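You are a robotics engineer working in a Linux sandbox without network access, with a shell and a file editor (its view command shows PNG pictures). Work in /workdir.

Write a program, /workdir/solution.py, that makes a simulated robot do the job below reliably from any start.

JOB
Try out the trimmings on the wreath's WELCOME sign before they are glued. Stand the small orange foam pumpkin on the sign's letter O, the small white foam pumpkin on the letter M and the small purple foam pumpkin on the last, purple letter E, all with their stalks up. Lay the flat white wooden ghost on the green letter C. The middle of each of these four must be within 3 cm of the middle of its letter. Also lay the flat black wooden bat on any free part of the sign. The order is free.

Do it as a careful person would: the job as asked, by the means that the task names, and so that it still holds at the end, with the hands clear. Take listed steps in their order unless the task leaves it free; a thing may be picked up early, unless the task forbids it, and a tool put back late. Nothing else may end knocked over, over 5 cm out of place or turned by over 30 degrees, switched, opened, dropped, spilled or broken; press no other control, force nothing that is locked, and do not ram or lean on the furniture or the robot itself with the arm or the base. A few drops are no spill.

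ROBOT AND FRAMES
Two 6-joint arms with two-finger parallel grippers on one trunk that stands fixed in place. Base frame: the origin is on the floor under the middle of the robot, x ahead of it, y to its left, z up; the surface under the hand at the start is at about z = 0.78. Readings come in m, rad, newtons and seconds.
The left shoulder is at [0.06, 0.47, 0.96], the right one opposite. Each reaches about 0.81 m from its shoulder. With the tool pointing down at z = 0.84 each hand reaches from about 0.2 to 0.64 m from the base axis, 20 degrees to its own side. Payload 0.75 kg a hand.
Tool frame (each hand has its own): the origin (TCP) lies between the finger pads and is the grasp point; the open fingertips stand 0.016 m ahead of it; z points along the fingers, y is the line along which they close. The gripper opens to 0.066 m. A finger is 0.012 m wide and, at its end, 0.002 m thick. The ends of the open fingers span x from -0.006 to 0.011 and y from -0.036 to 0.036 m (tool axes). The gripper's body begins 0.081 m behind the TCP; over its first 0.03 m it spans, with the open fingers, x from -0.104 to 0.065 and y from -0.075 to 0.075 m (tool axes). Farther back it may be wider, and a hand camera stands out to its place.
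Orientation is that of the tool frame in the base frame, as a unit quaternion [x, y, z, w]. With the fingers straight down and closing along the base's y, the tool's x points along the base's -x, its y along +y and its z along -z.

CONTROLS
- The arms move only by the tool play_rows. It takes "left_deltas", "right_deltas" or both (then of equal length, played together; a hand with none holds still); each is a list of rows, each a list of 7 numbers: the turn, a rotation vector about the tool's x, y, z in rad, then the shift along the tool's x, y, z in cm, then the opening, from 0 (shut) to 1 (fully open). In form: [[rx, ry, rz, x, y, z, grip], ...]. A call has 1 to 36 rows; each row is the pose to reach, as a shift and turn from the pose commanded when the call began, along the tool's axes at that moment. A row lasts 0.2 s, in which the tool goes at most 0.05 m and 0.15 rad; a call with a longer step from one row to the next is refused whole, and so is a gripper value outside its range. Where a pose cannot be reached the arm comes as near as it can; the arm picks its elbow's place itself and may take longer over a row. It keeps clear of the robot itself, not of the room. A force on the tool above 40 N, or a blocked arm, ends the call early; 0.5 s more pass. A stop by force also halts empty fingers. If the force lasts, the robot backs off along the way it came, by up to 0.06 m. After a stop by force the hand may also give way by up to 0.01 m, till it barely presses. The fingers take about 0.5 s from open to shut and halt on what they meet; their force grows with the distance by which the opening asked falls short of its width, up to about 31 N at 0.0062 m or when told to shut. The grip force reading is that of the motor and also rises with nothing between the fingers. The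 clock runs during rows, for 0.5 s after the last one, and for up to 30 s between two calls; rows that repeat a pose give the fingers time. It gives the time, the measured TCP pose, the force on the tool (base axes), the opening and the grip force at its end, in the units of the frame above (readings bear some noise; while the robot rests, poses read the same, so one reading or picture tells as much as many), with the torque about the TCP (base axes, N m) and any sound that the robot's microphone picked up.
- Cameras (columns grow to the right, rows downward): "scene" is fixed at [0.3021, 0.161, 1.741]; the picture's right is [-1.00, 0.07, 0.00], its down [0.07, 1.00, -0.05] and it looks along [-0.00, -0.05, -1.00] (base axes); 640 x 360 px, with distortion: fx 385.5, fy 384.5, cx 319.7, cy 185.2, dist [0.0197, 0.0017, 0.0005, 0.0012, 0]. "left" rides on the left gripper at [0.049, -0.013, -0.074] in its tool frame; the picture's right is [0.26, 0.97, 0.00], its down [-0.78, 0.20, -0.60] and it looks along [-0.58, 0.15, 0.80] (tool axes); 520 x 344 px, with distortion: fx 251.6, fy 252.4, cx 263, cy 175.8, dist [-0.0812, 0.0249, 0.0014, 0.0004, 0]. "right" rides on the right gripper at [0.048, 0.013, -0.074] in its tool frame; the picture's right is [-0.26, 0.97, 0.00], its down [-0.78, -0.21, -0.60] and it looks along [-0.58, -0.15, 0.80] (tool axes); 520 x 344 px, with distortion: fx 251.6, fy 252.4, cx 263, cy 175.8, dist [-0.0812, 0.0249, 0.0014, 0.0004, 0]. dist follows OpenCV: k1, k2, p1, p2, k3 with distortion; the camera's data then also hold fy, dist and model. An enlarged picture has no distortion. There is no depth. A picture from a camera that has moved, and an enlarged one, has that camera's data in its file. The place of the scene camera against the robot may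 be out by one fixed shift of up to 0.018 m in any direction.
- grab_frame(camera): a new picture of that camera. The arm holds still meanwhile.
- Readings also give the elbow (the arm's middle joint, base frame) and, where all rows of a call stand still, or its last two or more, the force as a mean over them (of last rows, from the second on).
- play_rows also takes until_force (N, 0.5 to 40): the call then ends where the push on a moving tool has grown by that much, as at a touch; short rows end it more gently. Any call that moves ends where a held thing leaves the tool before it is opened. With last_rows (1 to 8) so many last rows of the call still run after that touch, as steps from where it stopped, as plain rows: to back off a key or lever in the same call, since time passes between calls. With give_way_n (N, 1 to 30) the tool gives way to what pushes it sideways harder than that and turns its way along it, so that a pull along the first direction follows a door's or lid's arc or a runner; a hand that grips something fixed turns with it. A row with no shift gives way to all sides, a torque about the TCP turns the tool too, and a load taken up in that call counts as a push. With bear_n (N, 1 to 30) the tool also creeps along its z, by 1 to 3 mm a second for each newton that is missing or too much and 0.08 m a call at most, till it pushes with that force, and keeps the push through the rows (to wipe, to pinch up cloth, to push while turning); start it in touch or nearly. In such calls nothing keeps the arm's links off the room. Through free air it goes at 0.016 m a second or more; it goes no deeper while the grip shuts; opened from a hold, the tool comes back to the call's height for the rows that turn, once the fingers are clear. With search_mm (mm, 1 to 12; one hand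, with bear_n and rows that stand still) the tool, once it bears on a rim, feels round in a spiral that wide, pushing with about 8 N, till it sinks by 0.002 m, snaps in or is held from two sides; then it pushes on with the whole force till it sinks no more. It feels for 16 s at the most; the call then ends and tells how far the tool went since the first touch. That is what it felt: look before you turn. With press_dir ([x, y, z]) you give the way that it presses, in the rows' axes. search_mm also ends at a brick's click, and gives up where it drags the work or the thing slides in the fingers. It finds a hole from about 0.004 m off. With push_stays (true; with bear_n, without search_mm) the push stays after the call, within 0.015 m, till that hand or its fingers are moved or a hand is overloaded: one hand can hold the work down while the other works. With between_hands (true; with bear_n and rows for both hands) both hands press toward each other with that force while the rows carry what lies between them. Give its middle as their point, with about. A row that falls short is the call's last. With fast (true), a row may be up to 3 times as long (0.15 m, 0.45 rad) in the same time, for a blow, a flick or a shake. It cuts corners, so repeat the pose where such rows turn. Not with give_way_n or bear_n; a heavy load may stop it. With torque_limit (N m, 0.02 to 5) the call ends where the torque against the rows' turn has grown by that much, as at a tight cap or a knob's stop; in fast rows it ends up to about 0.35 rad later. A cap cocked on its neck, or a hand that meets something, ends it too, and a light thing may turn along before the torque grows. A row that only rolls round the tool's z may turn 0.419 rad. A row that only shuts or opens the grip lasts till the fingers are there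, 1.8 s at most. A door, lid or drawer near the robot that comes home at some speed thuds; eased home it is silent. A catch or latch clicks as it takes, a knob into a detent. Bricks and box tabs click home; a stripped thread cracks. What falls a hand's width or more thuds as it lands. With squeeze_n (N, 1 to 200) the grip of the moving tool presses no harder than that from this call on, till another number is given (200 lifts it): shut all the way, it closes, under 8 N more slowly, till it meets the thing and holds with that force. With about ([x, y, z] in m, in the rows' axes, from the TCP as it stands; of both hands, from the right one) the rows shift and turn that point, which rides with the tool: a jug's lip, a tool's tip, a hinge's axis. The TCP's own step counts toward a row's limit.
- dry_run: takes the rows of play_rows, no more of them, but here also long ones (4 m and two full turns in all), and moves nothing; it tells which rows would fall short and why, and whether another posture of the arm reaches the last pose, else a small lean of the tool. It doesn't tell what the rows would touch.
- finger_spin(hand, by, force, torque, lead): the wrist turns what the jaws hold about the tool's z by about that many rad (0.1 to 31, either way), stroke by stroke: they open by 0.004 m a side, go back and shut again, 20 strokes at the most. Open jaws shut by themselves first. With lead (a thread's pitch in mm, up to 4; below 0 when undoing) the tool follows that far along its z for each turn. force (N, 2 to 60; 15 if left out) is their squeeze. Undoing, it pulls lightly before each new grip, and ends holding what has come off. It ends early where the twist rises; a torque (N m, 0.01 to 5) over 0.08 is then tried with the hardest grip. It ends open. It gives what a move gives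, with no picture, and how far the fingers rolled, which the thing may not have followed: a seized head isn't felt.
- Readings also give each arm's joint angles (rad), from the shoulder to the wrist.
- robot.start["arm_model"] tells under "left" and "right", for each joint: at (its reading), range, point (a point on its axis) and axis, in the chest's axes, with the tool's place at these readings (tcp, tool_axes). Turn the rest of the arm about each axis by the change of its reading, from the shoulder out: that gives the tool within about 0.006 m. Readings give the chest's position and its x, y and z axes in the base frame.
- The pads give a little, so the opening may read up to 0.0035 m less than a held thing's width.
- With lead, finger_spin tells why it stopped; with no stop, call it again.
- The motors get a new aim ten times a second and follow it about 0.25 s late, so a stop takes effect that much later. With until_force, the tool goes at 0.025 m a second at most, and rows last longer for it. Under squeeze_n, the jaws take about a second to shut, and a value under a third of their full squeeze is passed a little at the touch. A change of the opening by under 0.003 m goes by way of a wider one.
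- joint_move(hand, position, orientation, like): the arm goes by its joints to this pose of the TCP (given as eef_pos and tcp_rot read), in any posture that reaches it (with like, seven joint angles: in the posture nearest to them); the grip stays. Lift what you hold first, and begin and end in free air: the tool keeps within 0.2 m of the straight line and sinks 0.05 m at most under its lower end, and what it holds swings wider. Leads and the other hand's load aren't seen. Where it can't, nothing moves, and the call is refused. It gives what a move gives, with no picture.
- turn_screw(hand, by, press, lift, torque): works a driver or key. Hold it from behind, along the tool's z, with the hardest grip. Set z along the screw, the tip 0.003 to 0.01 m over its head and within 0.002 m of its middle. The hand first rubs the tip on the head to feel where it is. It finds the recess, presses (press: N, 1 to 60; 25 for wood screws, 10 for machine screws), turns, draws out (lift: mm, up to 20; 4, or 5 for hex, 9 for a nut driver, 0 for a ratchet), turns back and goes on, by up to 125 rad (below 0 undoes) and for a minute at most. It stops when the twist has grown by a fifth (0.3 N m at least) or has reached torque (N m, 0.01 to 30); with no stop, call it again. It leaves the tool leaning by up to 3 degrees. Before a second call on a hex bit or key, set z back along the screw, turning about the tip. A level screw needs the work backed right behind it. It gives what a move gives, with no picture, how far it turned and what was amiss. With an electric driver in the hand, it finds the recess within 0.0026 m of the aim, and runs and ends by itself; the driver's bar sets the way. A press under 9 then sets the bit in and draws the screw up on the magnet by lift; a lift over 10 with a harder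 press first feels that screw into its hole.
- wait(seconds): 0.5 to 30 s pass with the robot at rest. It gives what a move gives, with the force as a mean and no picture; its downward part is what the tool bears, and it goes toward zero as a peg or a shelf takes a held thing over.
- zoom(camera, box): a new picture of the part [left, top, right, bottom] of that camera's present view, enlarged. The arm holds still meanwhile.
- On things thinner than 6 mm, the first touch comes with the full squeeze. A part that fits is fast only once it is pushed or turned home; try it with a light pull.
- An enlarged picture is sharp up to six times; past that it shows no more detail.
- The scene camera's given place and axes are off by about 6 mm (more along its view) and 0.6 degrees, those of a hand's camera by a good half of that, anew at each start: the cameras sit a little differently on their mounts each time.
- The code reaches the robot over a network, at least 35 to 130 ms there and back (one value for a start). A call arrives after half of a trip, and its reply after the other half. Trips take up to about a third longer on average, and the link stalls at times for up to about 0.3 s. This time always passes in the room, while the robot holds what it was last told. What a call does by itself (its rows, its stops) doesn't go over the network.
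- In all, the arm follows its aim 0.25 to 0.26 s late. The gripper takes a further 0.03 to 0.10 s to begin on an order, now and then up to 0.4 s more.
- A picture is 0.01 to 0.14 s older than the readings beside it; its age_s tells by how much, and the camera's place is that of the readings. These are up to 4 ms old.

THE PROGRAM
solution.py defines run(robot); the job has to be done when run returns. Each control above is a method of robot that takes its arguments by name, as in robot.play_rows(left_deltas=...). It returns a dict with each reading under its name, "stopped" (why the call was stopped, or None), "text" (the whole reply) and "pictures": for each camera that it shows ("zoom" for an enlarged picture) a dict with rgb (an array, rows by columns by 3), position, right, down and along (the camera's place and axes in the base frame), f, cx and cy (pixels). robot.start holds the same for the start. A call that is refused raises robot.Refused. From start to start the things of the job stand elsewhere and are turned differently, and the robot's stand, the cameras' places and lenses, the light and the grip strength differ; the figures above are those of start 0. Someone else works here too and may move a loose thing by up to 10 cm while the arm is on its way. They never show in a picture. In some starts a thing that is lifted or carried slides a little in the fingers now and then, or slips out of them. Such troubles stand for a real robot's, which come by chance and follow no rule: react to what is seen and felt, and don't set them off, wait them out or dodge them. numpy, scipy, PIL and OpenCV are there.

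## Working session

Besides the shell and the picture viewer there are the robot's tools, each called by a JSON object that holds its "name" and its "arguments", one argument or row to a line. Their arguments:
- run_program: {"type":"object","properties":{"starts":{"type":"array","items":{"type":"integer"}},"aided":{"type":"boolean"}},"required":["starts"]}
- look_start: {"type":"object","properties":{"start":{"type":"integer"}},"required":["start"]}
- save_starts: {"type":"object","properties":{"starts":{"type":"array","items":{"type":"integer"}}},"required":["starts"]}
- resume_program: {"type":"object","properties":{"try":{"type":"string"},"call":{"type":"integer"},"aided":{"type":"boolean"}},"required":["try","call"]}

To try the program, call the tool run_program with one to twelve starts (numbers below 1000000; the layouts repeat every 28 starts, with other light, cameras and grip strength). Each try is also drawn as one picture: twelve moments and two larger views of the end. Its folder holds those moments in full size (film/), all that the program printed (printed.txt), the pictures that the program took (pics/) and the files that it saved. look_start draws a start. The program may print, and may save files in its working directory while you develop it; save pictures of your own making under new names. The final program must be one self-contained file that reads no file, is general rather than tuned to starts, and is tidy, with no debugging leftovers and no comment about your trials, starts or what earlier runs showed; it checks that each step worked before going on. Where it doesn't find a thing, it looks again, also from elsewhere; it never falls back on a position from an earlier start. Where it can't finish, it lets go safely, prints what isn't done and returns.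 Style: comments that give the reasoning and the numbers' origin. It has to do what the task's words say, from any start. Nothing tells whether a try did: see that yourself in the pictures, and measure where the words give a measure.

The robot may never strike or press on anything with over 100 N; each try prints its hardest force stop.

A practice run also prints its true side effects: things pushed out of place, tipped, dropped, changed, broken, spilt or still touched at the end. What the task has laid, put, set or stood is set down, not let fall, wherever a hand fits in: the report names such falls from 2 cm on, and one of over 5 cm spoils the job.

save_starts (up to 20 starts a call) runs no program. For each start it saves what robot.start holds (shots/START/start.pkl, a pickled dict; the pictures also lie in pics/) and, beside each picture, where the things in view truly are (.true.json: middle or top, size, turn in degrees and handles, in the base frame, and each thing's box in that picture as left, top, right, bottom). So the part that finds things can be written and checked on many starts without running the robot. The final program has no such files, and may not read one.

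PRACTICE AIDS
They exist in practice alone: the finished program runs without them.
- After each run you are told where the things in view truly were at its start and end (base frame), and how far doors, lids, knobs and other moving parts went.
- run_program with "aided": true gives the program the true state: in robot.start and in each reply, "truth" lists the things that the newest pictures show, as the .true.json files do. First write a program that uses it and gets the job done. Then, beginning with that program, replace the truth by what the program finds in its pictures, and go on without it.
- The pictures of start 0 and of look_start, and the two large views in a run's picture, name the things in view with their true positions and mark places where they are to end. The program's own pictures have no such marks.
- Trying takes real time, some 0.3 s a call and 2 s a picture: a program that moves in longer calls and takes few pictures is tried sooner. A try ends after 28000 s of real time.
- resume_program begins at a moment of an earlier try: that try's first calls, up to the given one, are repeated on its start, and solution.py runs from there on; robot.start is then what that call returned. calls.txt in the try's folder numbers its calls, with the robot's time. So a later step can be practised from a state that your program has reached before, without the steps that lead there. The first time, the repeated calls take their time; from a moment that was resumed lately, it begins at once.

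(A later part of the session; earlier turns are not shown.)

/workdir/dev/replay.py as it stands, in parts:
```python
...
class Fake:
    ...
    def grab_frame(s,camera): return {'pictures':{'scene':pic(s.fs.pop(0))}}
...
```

```bash
cd /workdir && grep -n " 34[4-6]\.[0-9] s" runs/029_start138/calls.txt; grep -h RESULT runs/*/out.txt | cut -c1-60 | sort | uniq -c | sort -k3n -k4n | head -40
```

```text
180:180 344.0 s play_rows
181:181 345.0 s play_rows
182:182 345.0 s grab_frame
183:183 346.8 s play_rows
184:184 346.9 s grab_frame
      1   RESULT -35 60 None
      1   RESULT -25 45 Thing(name='orange pumpkin', xy=array([0.5, 
      1   RESULT -15 30 None
      1   RESULT -15 30 Thing(name='orange pumpkin', xy=array([0.5, 
      1   RESULT ghost 0 12 -3 stopped in row 14 (left hand): the he
      1   RESULT ghost 0 5 20 True
      1   RESULT ghost 0 5 20 stopped in row 13 (left hand): the hel
      1   RESULT ghost 0 6 14 True
      2   RESULT bat 0 5 20 True
      2   RESULT ghost 0 12 -3 True
      2   RESULT ghost 0 6 14 the fingers missed it
      3   RESULT ghost 0 12 14 True
      3   RESULT ghost 0 6 -3 True
     15   RESULT orange pumpkin 0 12 -3 True
      1   RESULT bat 1 0 0 True
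      1   RESULT bat 1 0 0 the fingers missed it
      1   RESULT ghost 1 5 15 True
      1   RESULT ghost 1 5 15 stopped in row 1 (left hand): the held
      2   RESULT ghost 1 0 0 True
      2   RESULT bat 2 5 15 True
      2   RESULT ghost 2 0 0 True
      1   RESULT ghost 3 5 0 True
      1   RESULT ghost 3 5 0 stopped in row 6 (left hand): the held 
      1   RESULT 0 5 True
      1   RESULT 0 5 it has to be taken another way
      1   RESULT ghost 5 12 14 stopped in row 14 (left hand): the he
      1   RESULT ghost 5 6 -3 stopped in row 10 (left hand): the hel
      1   RESULT ghost 5 6 14 the fingers missed it
      2   RESULT ghost 5 12 14 True
      2   RESULT ghost 5 6 -3 True
      2   RESULT ghost 5 6 14 False
      3   RESULT ghost 5 12 -3 True
      3   RESULT ghost 5 22 -3 True
      3   RESULT ghost 5 22 14 True
      1   RESULT 0 20 True
      1   RESULT 0 20 it has to be taken another way
      1   RESULT 10 5 True
      1   RESULT 10 5 it has to be taken another way
      1   RESULT 10 20 True
      1   RESULT 10 20 it has to be taken another way
```

```bash
cd /workdir && grep -H "RESULT \(1[05]\|2[08]\) \|RESULT \(ghost\|bat\) \(1[0-9]\|2[0-9]\) " runs/*/out.txt | grep -v "another way" | cut -c6-80 | head -30; cat > solution.py <<'E'
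def run(robot):
    def show(tag, r):
        t = robot.grab_frame(camera="scene")["truth"]
        robot.grab_frame(camera="left")
        print(tag, r["left_eef_pos"], r["left_gripper_width"], r["left_contact_force"], [x["centre"] for x in t if x["name"].startswith(("welcome",))], [x["centre"] for x in t if x["name"].startswith("foam") and x["centre"][1] > .1 and x["centre"][0] > .45])
    show("start", robot.start)
    for g in (0.76, 0.84, 0.92, 1.0):
        show(g, robot.play_rows(left_deltas=[[0, 0, 0, 0, 0, 0, g]] * 4))
E
```

```text
010_start16/out.txt:  RESULT 20 5 stopped in row 4 (left hand): the held th
010_start16/out.txt:  RESULT 20 10 stopped in row 4 (left hand): the held t
010_start16/out.txt:  RESULT 10 5 True
010_start16/out.txt:  RESULT 10 20 True
010_start16/out.txt:  RESULT 28 5 stopped in row 5 (left hand): the held th
010_start16/out.txt:  RESULT 20 3 stopped in row 5 (left hand): the held th
010_start16/out.txt:  RESULT 20 20 stopped in row 4 (left hand): the held t
010_start16/out.txt:  RESULT 15 7 stopped in row 4 (left hand): the held th
010_start21/out.txt:  RESULT 20 5 False
```

{"name": "resume_program", "arguments": {
  "try": "029_start138",
  "call": 182,
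  "aided": true
}}

```text
start 138: the program ran to its end; ended at 352 s after 14 calls; force stops 0; side effects: welcome sign is still touched; picture: runs/030_start138/film.png
truly, at the start (base frame, m): wooden ghost middle [0.393, 0.275, 0.781], turned -79.0 degrees; welcome sign middle [0.515, 0.247, 0.783], turned -96.0 degrees; wooden bat middle [0.388, 0.467, 0.781], turned 19.0 degrees; foam pumpkin middle [0.401, -0.076, 0.804], turned -171.0 degrees; sign face top [0.503, 0.127, 0.784], turned -96.0 degrees; foam pumpkin middle [0.328, 0.155, 0.804], turned -6.0 degrees; foam pumpkin middle [0.501, -0.167, 0.804], turned -144.0 degrees; tied mesh curl middle [0.827, 0.258, 0.824], its own corners [[0.808, 0.318, 0.803], [0.874, 0.231, 0.826], [0.859, 0.215, 0.824], [0.77, 0.272, 0.812]], 82% lying open
truly, at the end (base frame, m): wooden ghost middle [0.527, 0.253, 0.786], turned -110.0 degrees; welcome sign middle [0.524, 0.255, 0.783], turned -94.0 degrees; wooden bat middle [0.461, 0.418, 0.785], turned -92.0 degrees; foam pumpkin middle [0.523, 0.139, 0.808], turned 169.0 degrees; sign face top [0.515, 0.134, 0.784], turned -95.0 degrees; foam pumpkin middle [0.328, 0.155, 0.804], turned -6.0 degrees; foam pumpkin middle [0.516, 0.065, 0.808], turned -115.0 degrees; tied mesh curl middle [0.85, 0.194, 0.832], its own corners [[0.847, 0.221, 0.834], [0.881, 0.211, 0.832], [0.872, 0.185, 0.828], [0.821, 0.165, 0.819]], 100% lying open; tied mesh curl middle [0.827, 0.258, 0.824], its own corners [[0.808, 0.318, 0.803], [0.874, 0.231, 0.826], [0.859, 0.215, 0.824], [0.77, 0.272, 0.812]], 82% lying open; tied mesh curl middle [0.858, 0.105, 0.814], its own corners [[0.871, 0.094, 0.81], [0.87, 0.135, 0.813], [0.854, 0.13, 0.812],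 [0.843, 0.077, 0.81]], 100% lying open; tied mesh curl middle [0.868, 0.14, 0.84], its own corners [[0.862, 0.097, 0.825], [0.887, 0.178, 0.834], [0.881, 0.178, 0.832], [0.845, 0.104, 0.826]], 56% lying open; tied mesh curl middle [0.865, 0.17, 0.871], its own corners [[0.831, 0.157, 0.878], [0.871, 0.209, 0.853], [0.888, 0.196, 0.862], [0.853, 0.145, 0.887]], 32% lying open; tied mesh curl middle [0.863, 0.267, 0.834], its own corners [[0.866, 0.312, 0.806], [0.879, 0.221, 0.842], [0.875, 0.221, 0.844], [0.854, 0.31, 0.807]], 57% lying open; wreath middle [0.882, 0.037, 0.793], turned -90.0 degrees; tied mesh curl middle [0.907, 0.113, 0.813], its own corners [[0.93, 0.086, 0.795], [0.914, 0.152, 0.809], [0.9, 0.152, 0.81], [0.888, 0.084, 0.808]], 81% lying open; tied mesh curl middle [0.913, 0.143, 0.858], its own corners [[0.921, 0.103, 0.856], [0.916, 0.183, 0.859], [0.909, 0.183, 0.842], [0.907, 0.103, 0.839]], 60% lying open
start [0.526, 0.1225, 0.8101] 0.0442 [3.2, -3.2, 1.7] [[0.517, 0.253, 0.783]] [[0.518, 0.137, 0.809]]
0.76 [0.5251, 0.1229, 0.8102] 0.0499 [0.7, -1.0, 2.3] [[0.519, 0.254, 0.783]] [[0.519, 0.138, 0.808]]
0.84 [0.5244, 0.1227, 0.8104] 0.0552 [-2.7, -0.2, 1.2] [[0.52, 0.254, 0.783]] [[0.52, 0.139, 0.808]]
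0.92 [0.524, 0.1225, 0.8104] 0.061 [-4.7, 0.6, 2.3] [[0.522, 0.255, 0.783]] [[0.522, 0.139, 0.808]]
1.0 [0.5238, 0.1225, 0.8103] 0.0658 [1.9, -2.5, 2.7] [[0.524, 0.255, 0.783]] [[0.523, 0.139, 0.808]]
```

```bash
cd /workdir && cp dev/final_v2.py solution.py; python3 - <<'E'
import glob,cv2,numpy as np
fs=sorted(glob.glob(sorted(glob.glob('runs/030*'))[-1]+'/pics/*left.png'))[-5:]
print(fs); cv2.imwrite('m.png',np.hstack([cv2.imread(fs[k]) for k in (0,1,4)]))
E
```

```text
['runs/030_start138/pics/214_left.png', 'runs/030_start138/pics/217_left.png', 'runs/030_start138/pics/220_left.png', 'runs/030_start138/pics/223_left.png', 'runs/030_start138/pics/226_left.png']
```

View /workdir/m.png

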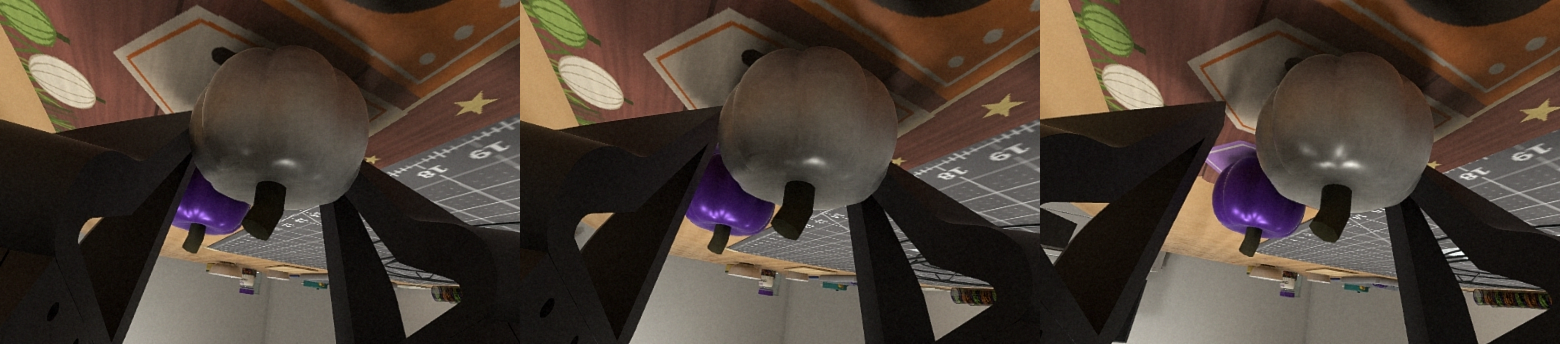

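```bash
cd /workdir && grep -A1 -m1 "TRUE down" runs/029_start158/out.txt | cut -c1-175; t=$(grep -A1 -m1 "TRUE down" runs/029_start158/out.txt | grep -o " t [0-9.]*" | cut -c4-); grep -B3 " $t s" runs/029_start158/calls.txt; cat > dev/x_slide.py <<'E'
import numpy as np
from scipy.spatial.transform import Rotation
def run(robot):
    def show(tag, r):
        t = robot.grab_frame(camera="left")["truth"]
        print(tag, r["left_eef_pos"], r["left_contact_force"], [x["centre"] for x in t if x["name"].startswith(("welcome","wooden g"))], r.get("stopped"))
    r = robot.start; show("start", r)
    R = Rotation.from_quat(r["left_tcp_rot"]).as_matrix()
    for k in range(5):
        d = R.T @ np.array([-0.87, 0.5, 0])
        r = robot.play_rows(left_deltas=[[0, 0, 0, *(d * f), 0.12] for f in (0, .25, .5, .75, 1)], **OPT); show(k, r)
    robot.play_rows(left_deltas=[[0, 0, 0, *(R.T @ [0, 0, z]), 0.12] for z in (2, 4, 6)])
E
(cat dev/x_slide.py; echo "OPT={}") > solution.py
```

```text
  TRUE down    ghost [537,84,787] sign [480,64,783]-87 pumpk [295,-148,804] pumpk [277,115,804] pumpk [401,-278,804]
    move l [533. 106. 805. -40.  25.] err [ 3.2 -0.3  4.2  0.1  0.4] lead [  4. -46.   5.   2.  -5.  -5.] F [17.3, -13.4, -4.5] t 198.3 dir [1 0 1 0 0 1] wp 34
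91 194.4 s play_rows
92 195.5 s play_rows
93 195.6 s grab_frame
94 198.3 s play_rows
```

{"name": "resume_program", "arguments": {
  "try": "029_start158",
  "call": 93,
  "aided": true
}}

```text
start 158: the program ran to its end; ended at 206 s after 12 calls; force stops 0; side effects: none; picture: runs/031_start158/film.png
truly, at the start (base frame, m): wooden ghost middle [0.319, 0.195, 0.781], turned 92.0 degrees; welcome sign middle [0.48, 0.064, 0.783], turned -87.0 degrees; wooden bat middle [0.397, 0.476, 0.781], turned -12.0 degrees; foam pumpkin middle [0.295, -0.148, 0.804], turned 18.0 degrees; sign face top [0.486, -0.057, 0.784], turned -88.0 degrees; foam pumpkin middle [0.277, 0.115, 0.804], turned -3.0 degrees; foam pumpkin middle [0.401, -0.278, 0.804], turned -160.0 degrees
truly, at the end (base frame, m): wooden ghost middle [0.533, 0.086, 0.786], turned 50.0 degrees; welcome sign middle [0.479, 0.065, 0.783], turned -87.0 degrees; wooden bat middle [0.394, 0.237, 0.784], turned -86.0 degrees; foam pumpkin middle [0.295, -0.148, 0.804], turned 18.0 degrees; sign face top [0.484, -0.057, 0.784], turned -88.0 degrees; foam pumpkin middle [0.277, 0.115, 0.804], turned -3.0 degrees; foam pumpkin middle [0.401, -0.278, 0.804], turned -160.0 degrees; tied mesh curl middle [0.8, 0.194, 0.832], its own corners [[0.797, 0.221, 0.834], [0.83, 0.211, 0.832], [0.822, 0.185, 0.828], [0.771, 0.165, 0.819]], 100% lying open; tied mesh curl middle [0.808, 0.105, 0.814], its own corners [[0.821, 0.094, 0.81], [0.82, 0.136, 0.813], [0.804, 0.13, 0.812], [0.793, 0.077, 0.81]], 100% lying open; tied mesh curl middle [0.776, 0.258, 0.824], its own corners [[0.758, 0.318, 0.803], [0.824, 0.231, 0.826], [0.809, 0.216, 0.824], [0.72, 0.272, 0.812]], 82%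 lying open; tied mesh curl middle [0.818, 0.14, 0.84], its own corners [[0.812, 0.098, 0.825], [0.837, 0.179, 0.834], [0.831, 0.178, 0.832], [0.795, 0.104, 0.826]], 56% lying open; tied mesh curl middle [0.815, 0.17, 0.871], its own corners [[0.781, 0.158, 0.878], [0.821, 0.209, 0.853], [0.838, 0.196, 0.862], [0.803, 0.145, 0.887]], 32% lying open; tied mesh curl middle [0.813, 0.267, 0.834], its own corners [[0.816, 0.313, 0.806], [0.829, 0.222, 0.842], [0.825, 0.221, 0.844], [0.804, 0.31, 0.807]], 57% lying open; wreath middle [0.832, 0.037, 0.793], turned -90.0 degrees; tied mesh curl middle [0.857, 0.113, 0.813], its own corners [[0.88, 0.086, 0.795], [0.864, 0.152, 0.809], [0.85, 0.152, 0.81], [0.838, 0.084, 0.808]], 81% lying open; tied mesh curl middle [0.863, 0.143, 0.858], its own corners [[0.871, 0.103, 0.856], [0.866, 0.183, 0.859], [0.859, 0.183, 0.842], [0.857, 0.103, 0.839]], 60% lying open
start [0.5389, 0.0767, 0.8067] [-16.6, 14.4, 1.3] [[0.537, 0.084, 0.787], [0.48, 0.064, 0.783]] None
0 [0.5351, 0.0791, 0.8061] [20.2, -15.4, 0.9] [[0.537, 0.084, 0.787], [0.48, 0.064, 0.783]] None
1 [0.5256, 0.0855, 0.8059] [18.2, -15.0, 1.2] [[0.536, 0.085, 0.786], [0.48, 0.064, 0.783]] None
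2 [0.5184, 0.09, 0.8059] [18.9, -14.6, 2.7] [[0.536, 0.085, 0.787], [0.48, 0.064, 0.783]] None
3 [0.5092, 0.0947, 0.8057] [17.9, -13.9, 1.6] [[0.535, 0.085, 0.787], [0.48, 0.064, 0.783]] None
4 [0.4993, 0.1009, 0.8027] [16.4, -13.3, -1.4] [[0.534, 0.086, 0.786], [0.48, 0.064, 0.783]] None
```

```bash
cd /workdir && cp dev/final_v2.py solution.py; python3 - <<'E'
import glob,cv2,numpy as np
fs=sorted(glob.glob(sorted(glob.glob('runs/031*'))[-1]+'/pics/*left.png'))[-6:]
cv2.imwrite('m.png',np.hstack([cv2.imread(fs[k]) for k in (0,2,5)]))
E
```

```text
(no output)
```

View /workdir/m.png

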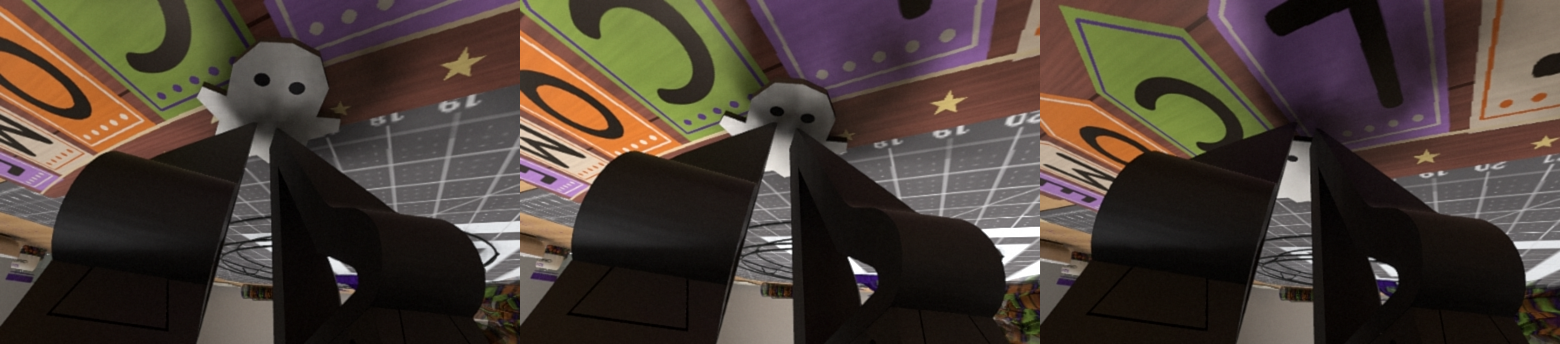

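```bash
cd /workdir && md5sum solution.py dev/final_v2.py && cp dev/p3_job.py dev/p3_with_slide.txt && cp dev/p3_before_slide.txt dev/p3_job.py && wc -l dev/p1_see.py dev/p2_arm.py dev/p3_job.py && cat dev/final.sh dev/build.sh
```

```text
0e038e79fb70948ca5af5ce55b78d75f  solution.py
0e038e79fb70948ca5af5ce55b78d75f  dev/final_v2.py
  398 dev/p1_see.py
  310 dev/p2_arm.py
  607 dev/p3_job.py
 1315 total
cd /workdir; cat dev/p1_see.py dev/p2_arm.py dev/p3_job.py | grep -v '^ *debug(' > solution.py; python3 -c "import solution"; grep -n debug solution.py; awk 'length>100{print FNR": "length}' solution.py; wc -l solution.py; md5sum solution.py
cd /workdir; cat dev/p1_see.py dev/p2_arm.py dev/p3_job.py dev/p4_debug.py > solution.py; echo "PICS=${1:-0}" >> solution.py; python3 -c "import solution"; cp solution.py dev/sol.py
```

```bash
cd /workdir && cat dev/p3_before_slide.txt
```

```text
# ---------------------------------------------------------------------------
# Planning. Costs weigh awkwardness: 1 is a slight drawback, 10 a likely collision.
# ---------------------------------------------------------------------------

# Pinches of the flat things between opposite sides of their outlines, the surest first:
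# the middle in mm, the closing direction in degrees and the width in mm. Each has its mirror
# image too. Those at the ends serve where a thing lies against the edge of the sign.
PINCHES = {
    "ghost": [((0, -17), 0, 41),        # waist
              ((7, 12), -38, 46),       # crown and arm
              ((0, 16), 0, 33),         # head
              ((24, -12), 85, 39)],     # arm and hem
    "bat": [((0, 0), 90, 36),           # ears and tail
            ((20, 2), 90, 32),          # wing
            ((30, -4), 42, 27)],        # wing tip
}
HOVER = 0.07                    # backed off this far, the fingertips are clear of any stalk
DECK_FRONT, DECK_TOP = 0.174, 0.834     # of the plate that carries the arms
# A hand that points straight down cannot reach the far letters. With a pumpkin it keeps
# one lean from pick to place, so that the stalk stays up. On a flat thing, tips that lean
# by over 10 degrees find no hold: it is taken upright and put down with one edge first.
LEANS = np.arange(0, 41, 5) * DEG
PINCH_LEANS, TILTS = LEANS[:2], LEANS[:6]
YAWS = np.arange(-180, 180, 10) * DEG
DETOUR = 2                      # the cost of handling a thing twice


@dataclass
class Grasp:
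    """A way for an arm to take a thing."""
    arm: Arm
    thing: Thing
    aim: np.ndarray
    width: float

    @property
    def opening(self):
        """Leaves 7 mm a side for errors of aim, or more round a pumpkin."""
        return self.width + 0.014 if self.thing.name in PINCHES else FULL_OPENING

    def load(self, yaw, lean):
        """The held thing's footprint, its middle first, from the TCP of a hand turned so."""
        foot = lifted(np.vstack([self.thing.xy, self.thing.rim()]), self.thing.floor)
        if self.thing.name in PUMPKINS:     # round enough to be the same at any tilt
            lean = self.aim[4]
        return (foot - self.aim[:3]) @ tool_axes(*self.aim[3:]) @ tool_axes(yaw, lean).T

    def tips(self):
        """The places of the opened fingertips' corners."""
        points = hand_points(self.opening)
        return (self.aim[:3] + points[points[:, 2] > 0.015] @ tool_axes(*self.aim[3:]).T)[:, :2]

    def leans(self):
        """The leans with which the thing can be put down."""
        if self.thing.name in PINCHES:
            return self.aim[4] + TILTS
        if not self.thing.tilt:
            return [self.aim[4]]
        # Leaning on raises a stalk that points ahead, straightening up one that points back.
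        # The whole range of leans takes a tipped pumpkin from one of its rests to the next.
        return [LEANS[-1] if np.cos(self.thing.yaw - self.aim[3]) > 0 else LEANS[0]]

    def parked_at(self, place):
        """The thing as it will be once it is put down on the table with this aim."""
        return replace(self.thing, xy=place[:2] + self.load(*place[3:])[0, :2],
                       yaw=self.thing.yaw + place[3] - self.aim[3], tilt=0, floor=TABLE)

    def resembles(self, other):
        return (self.arm is other.arm and length(self.aim[:2] - other.aim[:2]) < 0.015
                and abs(wrapped(self.aim[3] - other.aim[3])) < 20 * DEG)


def grasps(arm, thing, lean):
    """All ways to take the thing with this lean, each with its own cost."""
    if thing.name in PUMPKINS:
        for yaw in YAWS:
            # The tips reach 13 mm past the widest girth and stay 7 mm off the floor.
            middle = np.r_[thing.xy, thing.floor + PUMPKIN_MIDDLE]
            tcp = middle - tool_axes(yaw, lean) @ [0.003, 0, 0.003]
            grasp = Grasp(arm, thing, arm.aim_at(tcp, yaw, lean), 2 * PUMPKIN_RADIUS)
            needed = turned([min(thing.tilt, LEANS[-1]), 0], thing.yaw - yaw)
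            yield 6 * length(needed - [grasp.leans()[0] - lean, 0]), grasp
        return
    for rank, ((x, y), direction, width) in enumerate(PINCHES[thing.name]):
        for side, quarter in product((1, -1), (-90, 90)):
            yaw = thing.yaw + (side * direction + quarter) * DEG
            axes, middle = tool_axes(yaw, lean), thing.to_world([side * x / 1000, y / 1000])
            # The very tips hold it, their lowest corners on the floor.
            tcp = np.r_[middle - (axes @ [0.004, 0, 0.015])[:2],
                        thing.floor - (axes @ TIP_CORNER)[2]]
            yield rank + 5 * lean, Grasp(arm, thing, arm.aim_at(tcp, yaw, lean), width / 1000)


def hand_points(opening):
    """Points on the hand in the tool frame. From its tip a finger grows to 55 by 26 mm
    within 60 mm; behind the fingers come the rail, the camera and the body."""
    points = [(x, side * (opening / 2 + y), 0.016 - 0.06 * t)
              for t in np.linspace(0, 1, 7) for side in (-1, 1)
              for x in (-0.005 - 0.024 * t, 0.002, 0.010 + 0.016 * t)
              for y in (0, 0.003 + 0.023 * t)]
    points += [(x, y, -0.081) for x in (-0.03, 0.02) for y in (-0.075, 0.075)]
    points += [(x, y, z) for x, z in ((0.06, -0.066), (-0.104, -0.081)) for y in (-0.025, 0.025)]
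    return np.array(points)


def wrist_bend(wrist, twist, lean):
    """The least angle between forearm and hand as the hand comes to lean, for wrists at these
    places from the shoulder. Where the two line up, the wrist's rolls spin out of control."""
    stretch = length(wrist)
    forearm = np.arcsin(np.minimum(stretch / ARM_LENGTH, 1)) + np.arcsin(wrist[:, 2] / stretch)
    nearest = np.clip(forearm * np.cos(twist), 0, lean)
    return np.hypot(forearm - nearest * np.cos(twist), nearest * np.sin(twist))


def backed_off(aim, distance):
    return aim - np.r_[distance * tool_axes(*aim[3:])[:, 2], 0, 0]


def crowding(gap, wanted):
    """A cost that is nothing with the wanted room and 10 at a touch."""
    return 10 * np.maximum(0, 1 - gap / wanted) ** 2


def cheapest(options):
    return min(options, key=lambda option: option[0])


@dataclass
class Surroundings:
    """All that the move of one trimming has to respect, and the plans made from it."""
    sign: Thing
    others: list        # the other trimmings
    edge: float         # the x of the table's near edge
    failed: list        # grasps of this trimming that have come to nothing

    def clearance(self, points):
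        """For each set of points, its least distance from the other trimmings."""
        gap = np.ones(points.shape[:-1])
        for thing in self.others:
            if thing.name in PUMPKINS:      # with its stalk, a pumpkin about fills a ball
                middle = np.r_[thing.xy, thing.floor + 0.021]
                gap = np.minimum(gap, length(points - middle) - PUMPKIN_RADIUS - 0.002)
            else:                           # a flat thing only hinders what is as low as itself
                low = points[..., 2] < thing.floor + PLY
                gap = np.minimum(gap, np.where(low, -thing.inset(points[..., :2]), 1))
        return gap.min(axis=-1)

    def floor_room(self, points, floor):
        """How far points lie within the sign's face, or within the bare table."""
        inset = self.sign.inset(points)
        return inset if floor == SIGN_FACE else np.minimum(-inset, points[..., 0] - self.edge)

    def free_room(self, rims, floor):
        """How far each rim keeps from the floor's edges and from the other trimmings."""
        rooms = [self.floor_room(rims, floor)] + [-other.inset(rims) for other in self.others]
        return np.min(rooms, axis=(0, -1))

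    def hand_cost(self, grasp, tcps, yaw, lean):
        """How awkward it is to have the opened hand at each of these places."""
        arm, axes = grasp.arm, tool_axes(yaw, lean)
        twist = wrapped(yaw - arm.heading(tcps[:, :2]))
        wrist = tcps + [0, 0, HOVER / 2] - HAND_LENGTH * axes[:, 2] - arm.shoulder()
        hand = tcps[:, None] + hand_points(grasp.opening) @ axes.T
        # The robot keeps its fingers off the deck as if they were fully open.
        wide = tcps[:, None] + hand_points(FULL_OPENING) @ axes.T - arm.errors[SHIFT]
        off_deck = np.maximum(wide[..., 0] - DECK_FRONT, wide[..., 2] - DECK_TOP).min(axis=-1)
        bend = wrist_bend(wrist - [0, 0, HOVER / 2], twist, lean)
        cost = (0.3 * twist ** 2 + crowding(self.clearance(hand), 0.018) + crowding(off_deck, 0.02)
                + crowding(REACH - length(wrist), 0.035) + crowding(bend, 15 * DEG))
        # Nearer than 0.16 m the hand meets the arm's own base; the wrist rolls 135 degrees
        # either way with room to spare.
        possible = ((length(wrist) < REACH) & (length(wrist[:, :2]) > 0.16)
                    & (np.abs(twist) < 135 * DEG))
        return np.where(possible, cost, np.inf)

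    def plan_pick(self, arm, thing, lean, like=None):
        """The cost of the best grasp with this lean, by preference one like `like`, and it."""
        options = []
        for cost, grasp in grasps(arm, thing, lean):
            cost += self.hand_cost(grasp, grasp.aim[None, :3], *grasp.aim[3:])[0]
            cost += sum(grasp.resembles(other) + 0.5 * (other.arm is arm) for other in self.failed)
            if like:
                cost += abs(grasp.aim[3] - like.aim[3]) + 3 * (not grasp.resembles(like))
            if thing.name in PINCHES:
                # With one tip on the sign and one beside it, a pinch passes over the thing.
                room = self.floor_room(grasp.tips(), thing.floor).min()
                cost += np.interp(room, [-0.015, 0, 0.006], [8, 6, 0])
            options.append((cost, grasp))
        return cheapest(options)

    def plan_place(self, grasp, relay):
        """The cost and aim for putting the thing down: on its letter or a free part of the
        sign, or, if the arm `relay` is to take it on, on the table in front of the sign."""
        name, floor = grasp.thing.name, TABLE if relay else SIGN_FACE
        if relay:
            spots = grid([(self.edge + 0.03, -0.3), (self.sign.xy[0] - 0.07, 0.3)], 0.02)
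        elif name in GOALS:
            spots = self.sign.to_world(GOALS[name])
        else:                           # the part from W to L is wanted for nothing else
            spots = self.sign.to_world(grid([(-0.2, -0.03), (-0.07, 0.031)], 0.015))
        spots, options = spots.reshape(-1, 2), [(np.inf, None)]
        for yaw, lean in product(YAWS, grasp.leans()) if len(spots) else ():
            load = grasp.load(yaw, lean)
            tcps = lifted(spots - load[0, :2], floor - load[:, 2].min())
            room = self.free_room(tcps[:, None, :2] + load[:, :2], floor)
            # The letters are so close together that a neighbour's box may just be touched.
            cost = crowding(room, 0.03) if len(spots) > 1 else crowding(room + 0.01, 0.015)
            cost += self.hand_cost(grasp, tcps, yaw, lean)
            cost += 0.1 * abs(wrapped(yaw - grasp.aim[3]))
            # What is let go with one edge down must not drop far with its middle.
            cost += crowding(0.025 - (load[0, 2] - load[:, 2].min()), 0.021)
            if relay:                       # 0.5 m is an easy reach with any lean
                cost += 10 * np.abs(length(spots - relay.shoulder()[:2]) - 0.5)
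            options.append((cost.min(), grasp.arm.aim_at(tcps[cost.argmin()], yaw, lean)))
        return cheapest(options)

    def plan_trip(self, arm, thing, relay):
        """The cost, grasp and place of the best way for one arm to move the thing."""
        options = [(np.inf, None, None)]
        for lean in PINCH_LEANS if thing.name in PINCHES else LEANS:
            pick_cost, grasp = self.plan_pick(arm, thing, lean)
            pick_cost += 0 if thing.tilt else 2 * lean + crowding(45 * DEG - lean, 22 * DEG)
            if pick_cost < cheapest(options)[0]:
                place_cost, place = self.plan_place(grasp, relay)
                options.append((pick_cost + place_cost, grasp, place))
        return cheapest(options)

    def plan_move(self, arms, thing):
        """The cost, the grasp and the relay arm (or None) for a thing's next move. A stop on
        the table serves to change hands, and to set a tipped pumpkin upright."""
        options = [(np.inf, None, None)]
        for relay, arm in product(arms if thing.tilt else (None, *arms), arms):
            if relay and cheapest(options)[0] < DETOUR:
                break
            cost, grasp, place = self.plan_trip(arm, thing, relay)
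            if relay and grasp:
                cost += DETOUR + self.plan_trip(relay, grasp.parked_at(place), None)[0]
            options.append((cost, grasp, relay))
        return cheapest(options)

    def plan_carry(self, grasp, start, place):
        """Aims from start to above place. The load keeps low and off the table's edge, so
        that it comes to no harm if it slips. So it goes round the pumpkins, and over them
        only where there is no way round."""
        hand, options = hand_points(grasp.width), []
        parts = np.linspace(0, 1, 25)[:, None]
        line = start + parts * (place - start)
        loads = np.array([grasp.load(*aim[3:]) for aim in line])
        points = np.concatenate([loads, [hand @ tool_axes(*aim[3:]).T for aim in line]], axis=1)
        shifts = grid(around(np.zeros(2), 0.121), 0.03).reshape(-1, 2)
        for (height, cost), shift in product(((0.03, 0), (0.075, 5)), shifts):
            way = line.copy()
            way[:, :2] += (1 - abs(2 * parts - 1)) * shift
            way[:, 2] = TABLE + height - loads[..., 2].min(axis=1)
            tight = crowding(self.clearance(way[:, None, :3] + points), 0.02)
            # The ends are as tight as they must be; the way between can be chosen.
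            cost += tight[1:-1].max() + tight.mean() - max(tight[0], tight[-1])
            cost += length(np.diff(way[:, :2], axis=0)).sum()
            cost += 0.3 * crowding(way[:, 0] - self.edge, 0.05).mean()
            # The wreath lies 0.1 m and more beyond the middle of the sign.
            cost += 100 * max(0, way[12, 0] - max(start[0], place[0], self.sign.xy[0]) - 0.07)
            cost += 100 * length(grasp.arm.within_reach(way[12]) - way[12])
            options.append((cost, way[::12]))
        return cheapest(options)[1]


# ---------------------------------------------------------------------------
# The job
# ---------------------------------------------------------------------------

# Halfway between what a trimming scores and what look-alikes on the table score.
LEAST_SCORE = {"ghost": 0.7, "bat": 0.7, **dict.fromkeys(PUMPKINS, 0.85)}
NEAR_ENOUGH = 0.016             # of the 30 mm allowed, the rest is left for errors of sight
MOST_TRIES = 8                  # for each trimming


def has_moved(old, new):
    """Compare two sightings of the sign; up to 7 mm at its letters may be errors of sight."""
< truncated lines 281-291 >
... or put down
        self.fallen = set()             # those taken hold of, and not set down since
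        self.edge = None
        self.failed = {name: [] for name in TRIMMINGS}
        self.tries = dict.fromkeys(TRIMMINGS, 0)

    def surroundings(self, name):
        others = [thing for thing in self.things.values() if thing.name != name]
        return Surroundings(self.sign, others, self.edge, self.failed[name])

    def overview(self):
        return View.of(self.robot.grab_frame(camera="scene")["pictures"]["scene"])

    def sharp_overview(self):
        """The scene picture at 1 mm a pixel, pieced together from enlargements."""
        view = self.overview()
        gain = np.clip((view.position[2] - TABLE) / view.lens[0, 0] / 0.001, 1.5, 5)
        size = np.array(view.rgb.shape[1::-1])
        lens, large = np.diag([gain, gain, 1]) @ view.lens, tuple((size * gain).astype(int))
        maps = cv2.initUndistortRectifyMap(view.lens, view.dist, None, lens, large, cv2.CV_32FC1)
        rgb = cv2.remap(view.rgb, *maps, cv2.INTER_CUBIC, borderMode=cv2.BORDER_REPLICATE)
        # Tiles that overlap by 4 % cover the middle of the work area.
        middle = grid([(0.2, -0.5), (0.66, 0.56)], 0.03).reshape(-1, 2)
        pixels = view.project(lifted(middle, TABLE))
        pixels = pixels[((pixels > 0) & (pixels < size)).all(axis=1)]
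        tile = size / gain
        for index in np.unique((pixels - pixels.min(axis=0)) // (0.96 * tile), axis=0):
            corner = np.clip(pixels.min(axis=0) + (0.96 * index - 0.02) * tile, 0, size - tile)
            box = np.r_[corner, corner + tile].astype(int).tolist()
            part = View.of(self.robot.zoom(camera="scene", box=box)["pictures"]["zoom"])
            cv2.warpAffine(part.rgb, (lens @ np.linalg.inv(part.lens))[:2], large, rgb,
                           borderMode=cv2.BORDER_TRANSPARENT)
        return replace(view, rgb=rgb, lens=lens, dist=np.zeros(5),
                       usable=np.ones(rgb.shape[:2], np.uint8))

    def is_decoy(self, view, thing):
        """Pumpkins are printed on the sign too, and the ghost's round head with its dark
        eyes looks much like the white one."""
        ghost = self.things.get("ghost")
        if thing.name == "white pumpkin" and ghost and length(thing.xy - ghost.xy) < 0.025:
            return True
        if self.sign.inset(thing.xy) < 0:
            return False
        spot = self.sign.to_own(thing.xy)
        debug("same", thing, sign_patch(view, self.sign, spot) @ sign_patch(*self.bare_sign, spot))
        return sign_patch(view, self.sign, spot) @ sign_patch(*self.bare_sign, spot) > 0.6

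    def find(self, view, name, area):
        """Look for a trimming in a view, and note where it is."""
        expected = self.expected.get(name)

        def trust(thing):
            # At the expected place a match dulled by glare or shade will do.
            there = expected is not None and length(thing.xy - expected) < 0.012
            return thing.score + 0.2 * there

        found = list(candidates(view, name, area, self.sign, expected, self.things.get(name)))
        best = max((thing for thing in found if not self.is_decoy(view, thing)),
                   key=trust, default=None)
        debug("find", view, name, area, dict(self.things, sign=self.sign), found, best)
        if not best or trust(best) < LEAST_SCORE[name]:
            return None
        self.things[name], self.expected[name] = best, best.xy
        return best

    def survey(self):
        """Park the arms, and find the sign in a new sharp overview."""
        for _ in range(3):
            self.clear_hands()
            view = self.sharp_overview()
            self.sign, self.things = find_sign(view, WORK_AREA), {}
            if self.sign:
                return view
        raise Setback("the sign is not to be seen")

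    def search(self, name):
        """Look for a trimming with the hand cameras: where it was, then all over the table."""
        spots = [self.expected[name]] if name in self.expected else []
        # From 0.22 m up, the view between the fingers is a strip of about 0.25 by 0.1 m.
        spots += [np.array([x, y]) for y in np.arange(-0.55, 0.6, 0.1) for x in (0.28, 0.48)]
        for spot in spots:
            arm, idle = self.arms if spot[1] > 0 else self.arms[::-1]
            idle.park()
            yaw = arm.heading(spot)
            back = min(0.07, length(spot - arm.shoulder()[:2]) - 0.2)
            arm.travel(np.r_[spot - turned([back, 0], yaw), TABLE + 0.22, yaw, 0], within=0.05)
            if self.find(arm.look(), name, around(spot, 0.2)):
                return
        raise Setback("it is not to be seen")

    def in_place(self, name):
        """What has merely fallen into its place does not count: it is to be laid there."""
        thing = self.things.get(name)
        if not thing or thing.tilt or name in self.fallen:
            return False
        if name in GOALS:
            return length(self.sign.to_own(thing.xy) - GOALS[name]) < NEAR_ENOUGH
        return self.surroundings(name).free_room(thing.rim(), SIGN_FACE) > 0

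    def line_up(self, grasp):
        """Come down over the thing in two stages, with the hand camera keeping it in line;
        give the grasp as last seen. At 0.04 m the tips are still above a pumpkin's body."""
        arm, name, lean = grasp.arm, grasp.thing.name, grasp.aim[4]
        surroundings = self.surroundings(name)
        planned, _ = surroundings.plan_pick(arm, grasp.thing, lean, like=grasp)
        arm.travel(backed_off(grasp.aim, HOVER), within=0.005)
        height = HOVER
        for _ in range(7):
            thing = self.find(arm.look(), name, around(grasp.thing.xy, 0.15))
            if not thing:
                raise Setback("it is no longer where it was")
            cost, grasp = surroundings.plan_pick(arm, thing, lean, like=grasp)
            if cost > planned + 8:
                raise Setback("it has to be taken another way")
            gap = backed_off(grasp.aim, height) - arm.aim()
            if length(gap[:3]) > 0.01 or abs(gap[3]) > 8 * DEG:
                height = HOVER
                arm.travel(backed_off(grasp.aim, height), within=0.005)
            elif height == HOVER:
                height, arm.opening = 0.04, grasp.opening
                arm.go(backed_off(grasp.aim, height), within=0.003, speed=0.08)
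            else:
                return grasp
        raise Setback("it does not stay put")

    @staticmethod
    def come_down(grasp):
        """Lower the fingers to where they are to close."""
        arm, aim = grasp.arm, grasp.aim
        if grasp.thing.name in PINCHES:
            # Only tips that touch the floor catch a 3 mm edge.
            arm.go(backed_off(aim, 0.012), within=0.0025, speed=0.08)
            arm.move(backed_off(aim, 0.002), speed=0.04)
            arm.touch_down(aim[2] - 0.006)
        else:
            arm.move(aim, speed=0.06)
        if arm.aim()[2] > aim[2] + 0.008:
            raise Setback("the fingers met something on the way down")

    def pick_up(self, grasp):
        """Close the fingers on the thing; give the grasp as it has turned out."""
        arm, aim = grasp.arm, grasp.aim
        self.come_down(grasp)
        # 12 N hardly dent the foam; tips on the floor also have its friction to overcome.
        arm.grip(0.0, squeeze_n=22 if grasp.thing.name in PINCHES else 12)
        if grasp.thing.name in PINCHES:
            # A light hold is enough for a few grams, and flings less far what slips from it.
            arm.grip(0.0, squeeze_n=7)
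        debug("grip", arm, grasp.thing.name, aim)
        if not self.holds(grasp):
            raise Setback("the fingers missed it")
        # Across its girth a pumpkin reads 44 to 49 mm, from top to bottom less.
        upright = grasp.thing.name in PUMPKINS and not grasp.thing.tilt
        if upright and arm.read("gripper_width") < 0.0425:
            raise Setback("it rolled over in the fingers")
        return replace(grasp, aim=np.r_[aim[:2], arm.aim()[2], aim[3:]])

    @staticmethod
    def holds(grasp):
        """Fingers that have shut far past the thing's width hold a stalk or a tip at most."""
        arm = grasp.arm
        return (arm.opening == 0 and "left the tool" not in arm.reading["text"]
                and 0.6 * grasp.width < arm.read("gripper_width") < grasp.width + 0.008)

    def carry(self, grasp, relay):
        """Bring the held thing to just above its place."""
        arm = grasp.arm
        for _ in range(3):
            surroundings = self.surroundings(grasp.thing.name)
            cost, place = surroundings.plan_place(grasp, relay)
            if not np.isfinite(cost):
                raise Setback("its place has got out of reach")
            arm.go(*surroundings.plan_carry(grasp, arm.aim(), place), within=0.004, speed=0.1)
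            debug("grip", arm, grasp.thing.name, place)
            if not self.holds(grasp):
                raise Setback("it slipped out of the fingers")
            if not self.follow_sign():
                return

    def follow_sign(self):
        """Tell whether the sign has been moved; if so, note where it and its load now are.
        The arm hides only a part of it."""
        old, new = self.sign, find_sign(self.overview(), around(self.sign.xy, 0.36), radius=0.12)
        if not (new and has_moved(old, new)):
            return False
        for thing in self.things.values():
            if thing.floor > TABLE:
                self.things[thing.name] = replace(thing, xy=new.to_world(old.to_own(thing.xy)),
                                                  yaw=thing.yaw + new.yaw - old.yaw)
        self.sign = new
        return True

    def set_down(self, grasp):
        """Lower the held thing onto what is below it."""
        arm, here = grasp.arm, grasp.arm.aim()
        load = here[:3] + grasp.load(*here[3:])
        self.expected[grasp.thing.name] = load[0, :2]
        floor = SIGN_FACE if self.sign.inset(load[:, :2]).max() > 0 else TABLE
        rest = here[2] + floor - load[:, 2].min()
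        if grasp.thing.name in PINCHES:
            # Fingertips that opened while touching the sign would drag it along.
            arm.move(np.r_[here[:2], rest + 0.003, here[3:]], speed=0.05)
        else:
            # It may have slid down in the fingers, so the last of the way is felt for.
            arm.move(np.r_[here[:2], rest + 0.006, here[3:]], speed=0.05)
            arm.touch_down(rest - 0.006)

    def let_go(self, grasp):
        """Set down what the hand may hold, open the fingers and draw back."""
        arm = grasp.arm
        try:
            if self.holds(grasp):
                self.set_down(grasp)
                self.fallen.discard(grasp.thing.name)
            else:                       # clear of the floor, the tips cannot catch on the sign
                arm.move(backed_off(arm.aim(), 0.008), speed=0.05)
        finally:
            arm.grip(grasp.opening)
            debug("grip", arm, grasp.thing.name, arm.aim())
            arm.go(arm.aim() + [0, 0, HOVER, 0, 0], within=0.03, speed=0.08)

    def fetch(self, grasp, relay):
        """Move one trimming. However that goes, the hand ends empty and above the things."""
        name = grasp.thing.name
        self.tries[name] += 1
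        try:
            grasp = self.line_up(grasp)
            try:
                grasp = self.pick_up(grasp)
                self.fallen.add(name)
                self.carry(grasp, relay)
            finally:
                self.let_go(grasp)
        except Setback as setback:
            print(f"Fetching the {name}: {setback}")
            self.failed[name].append(grasp)

    def clear_hands(self):
        for arm in self.arms:
            for _ in range(3):
                try:
                    arm.park()
                    break
                except Setback as setback:
                    print(f"Parking the {arm.side} hand: {setback}")

    def calibrate(self):
        """Fit both arms to a survey during which the sign has stayed put; give the next."""
        view = self.survey()
        self.bare_sign, self.edge = (view, self.sign), table_edge(view, self.sign)
        debug("edge", self.edge)
        for _ in range(3):
            sign, fitted = self.sign, True
            for arm in self.arms:
                try:
                    arm.calibrate(view, sign)
                except Setback as setback:
                    print(f"Calibrating the {arm.side} arm: {setback}")
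                    fitted = False
                self.clear_hands()
            view = self.survey()
            if fitted and not has_moved(sign, self.sign):
                return view
        raise Setback("the arms cannot be fitted to the survey")

    def next_move(self, names):
        """The grasp and relay for the trimming whose turn it is, unless that one is hemmed
        in (a cost over 7) or has failed again and again."""
        best = np.inf, None, None
        for name in names:
            turn = 0.5 * TRIMMINGS.index(name) + max(0, self.tries[name] - 3)
            if turn < best[0]:
                cost, grasp, relay = self.surroundings(name).plan_move(self.arms, self.things[name])
                debug("plan", name, cost, grasp and grasp.arm, grasp and grasp.aim, relay)
                best = cheapest([best, (turn + max(0, cost - 7), grasp, relay)])
        return best[1:]

    def take_stock(self, view):
        """Find the trimmings in the survey, and search for those that it does not show."""
        for name in TRIMMINGS:
            self.find(view, name, WORK_AREA)
        for name in TRIMMINGS:
            if name not in self.things and self.tries[name] < MOST_TRIES:
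                try:
                    self.search(name)
                except Setback as setback:
                    print(f"Looking for the {name}: {setback}")
                    self.tries[name] += 3       # which allows for three searches in vain
                self.clear_hands()

    def work(self):
        """Go round by round till all is in place, or what is left is out of reach."""
        view = self.calibrate()
        while True:
            self.take_stock(view)
            wanted = [name for name in self.left_to_do() if self.tries[name] < MOST_TRIES]
            in_sight = [name for name in wanted if name in self.things]
            grasp, relay = self.next_move(in_sight)
            if grasp:
                self.fetch(grasp, relay)
            elif in_sight == wanted:
                return
            view = self.survey()

    def left_to_do(self):
        return [name for name in TRIMMINGS if not self.in_place(name)]


def run(robot):
    job = Job(robot)
    try:
        job.work()
    except (Setback, robot.Refused) as trouble:
        print(f"Stopping: {trouble}")
        job.clear_hands()
    left = job.left_to_do()
    print("Not in place: " + ", ".join(left) if left else "All five trimmings are in place.")
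```

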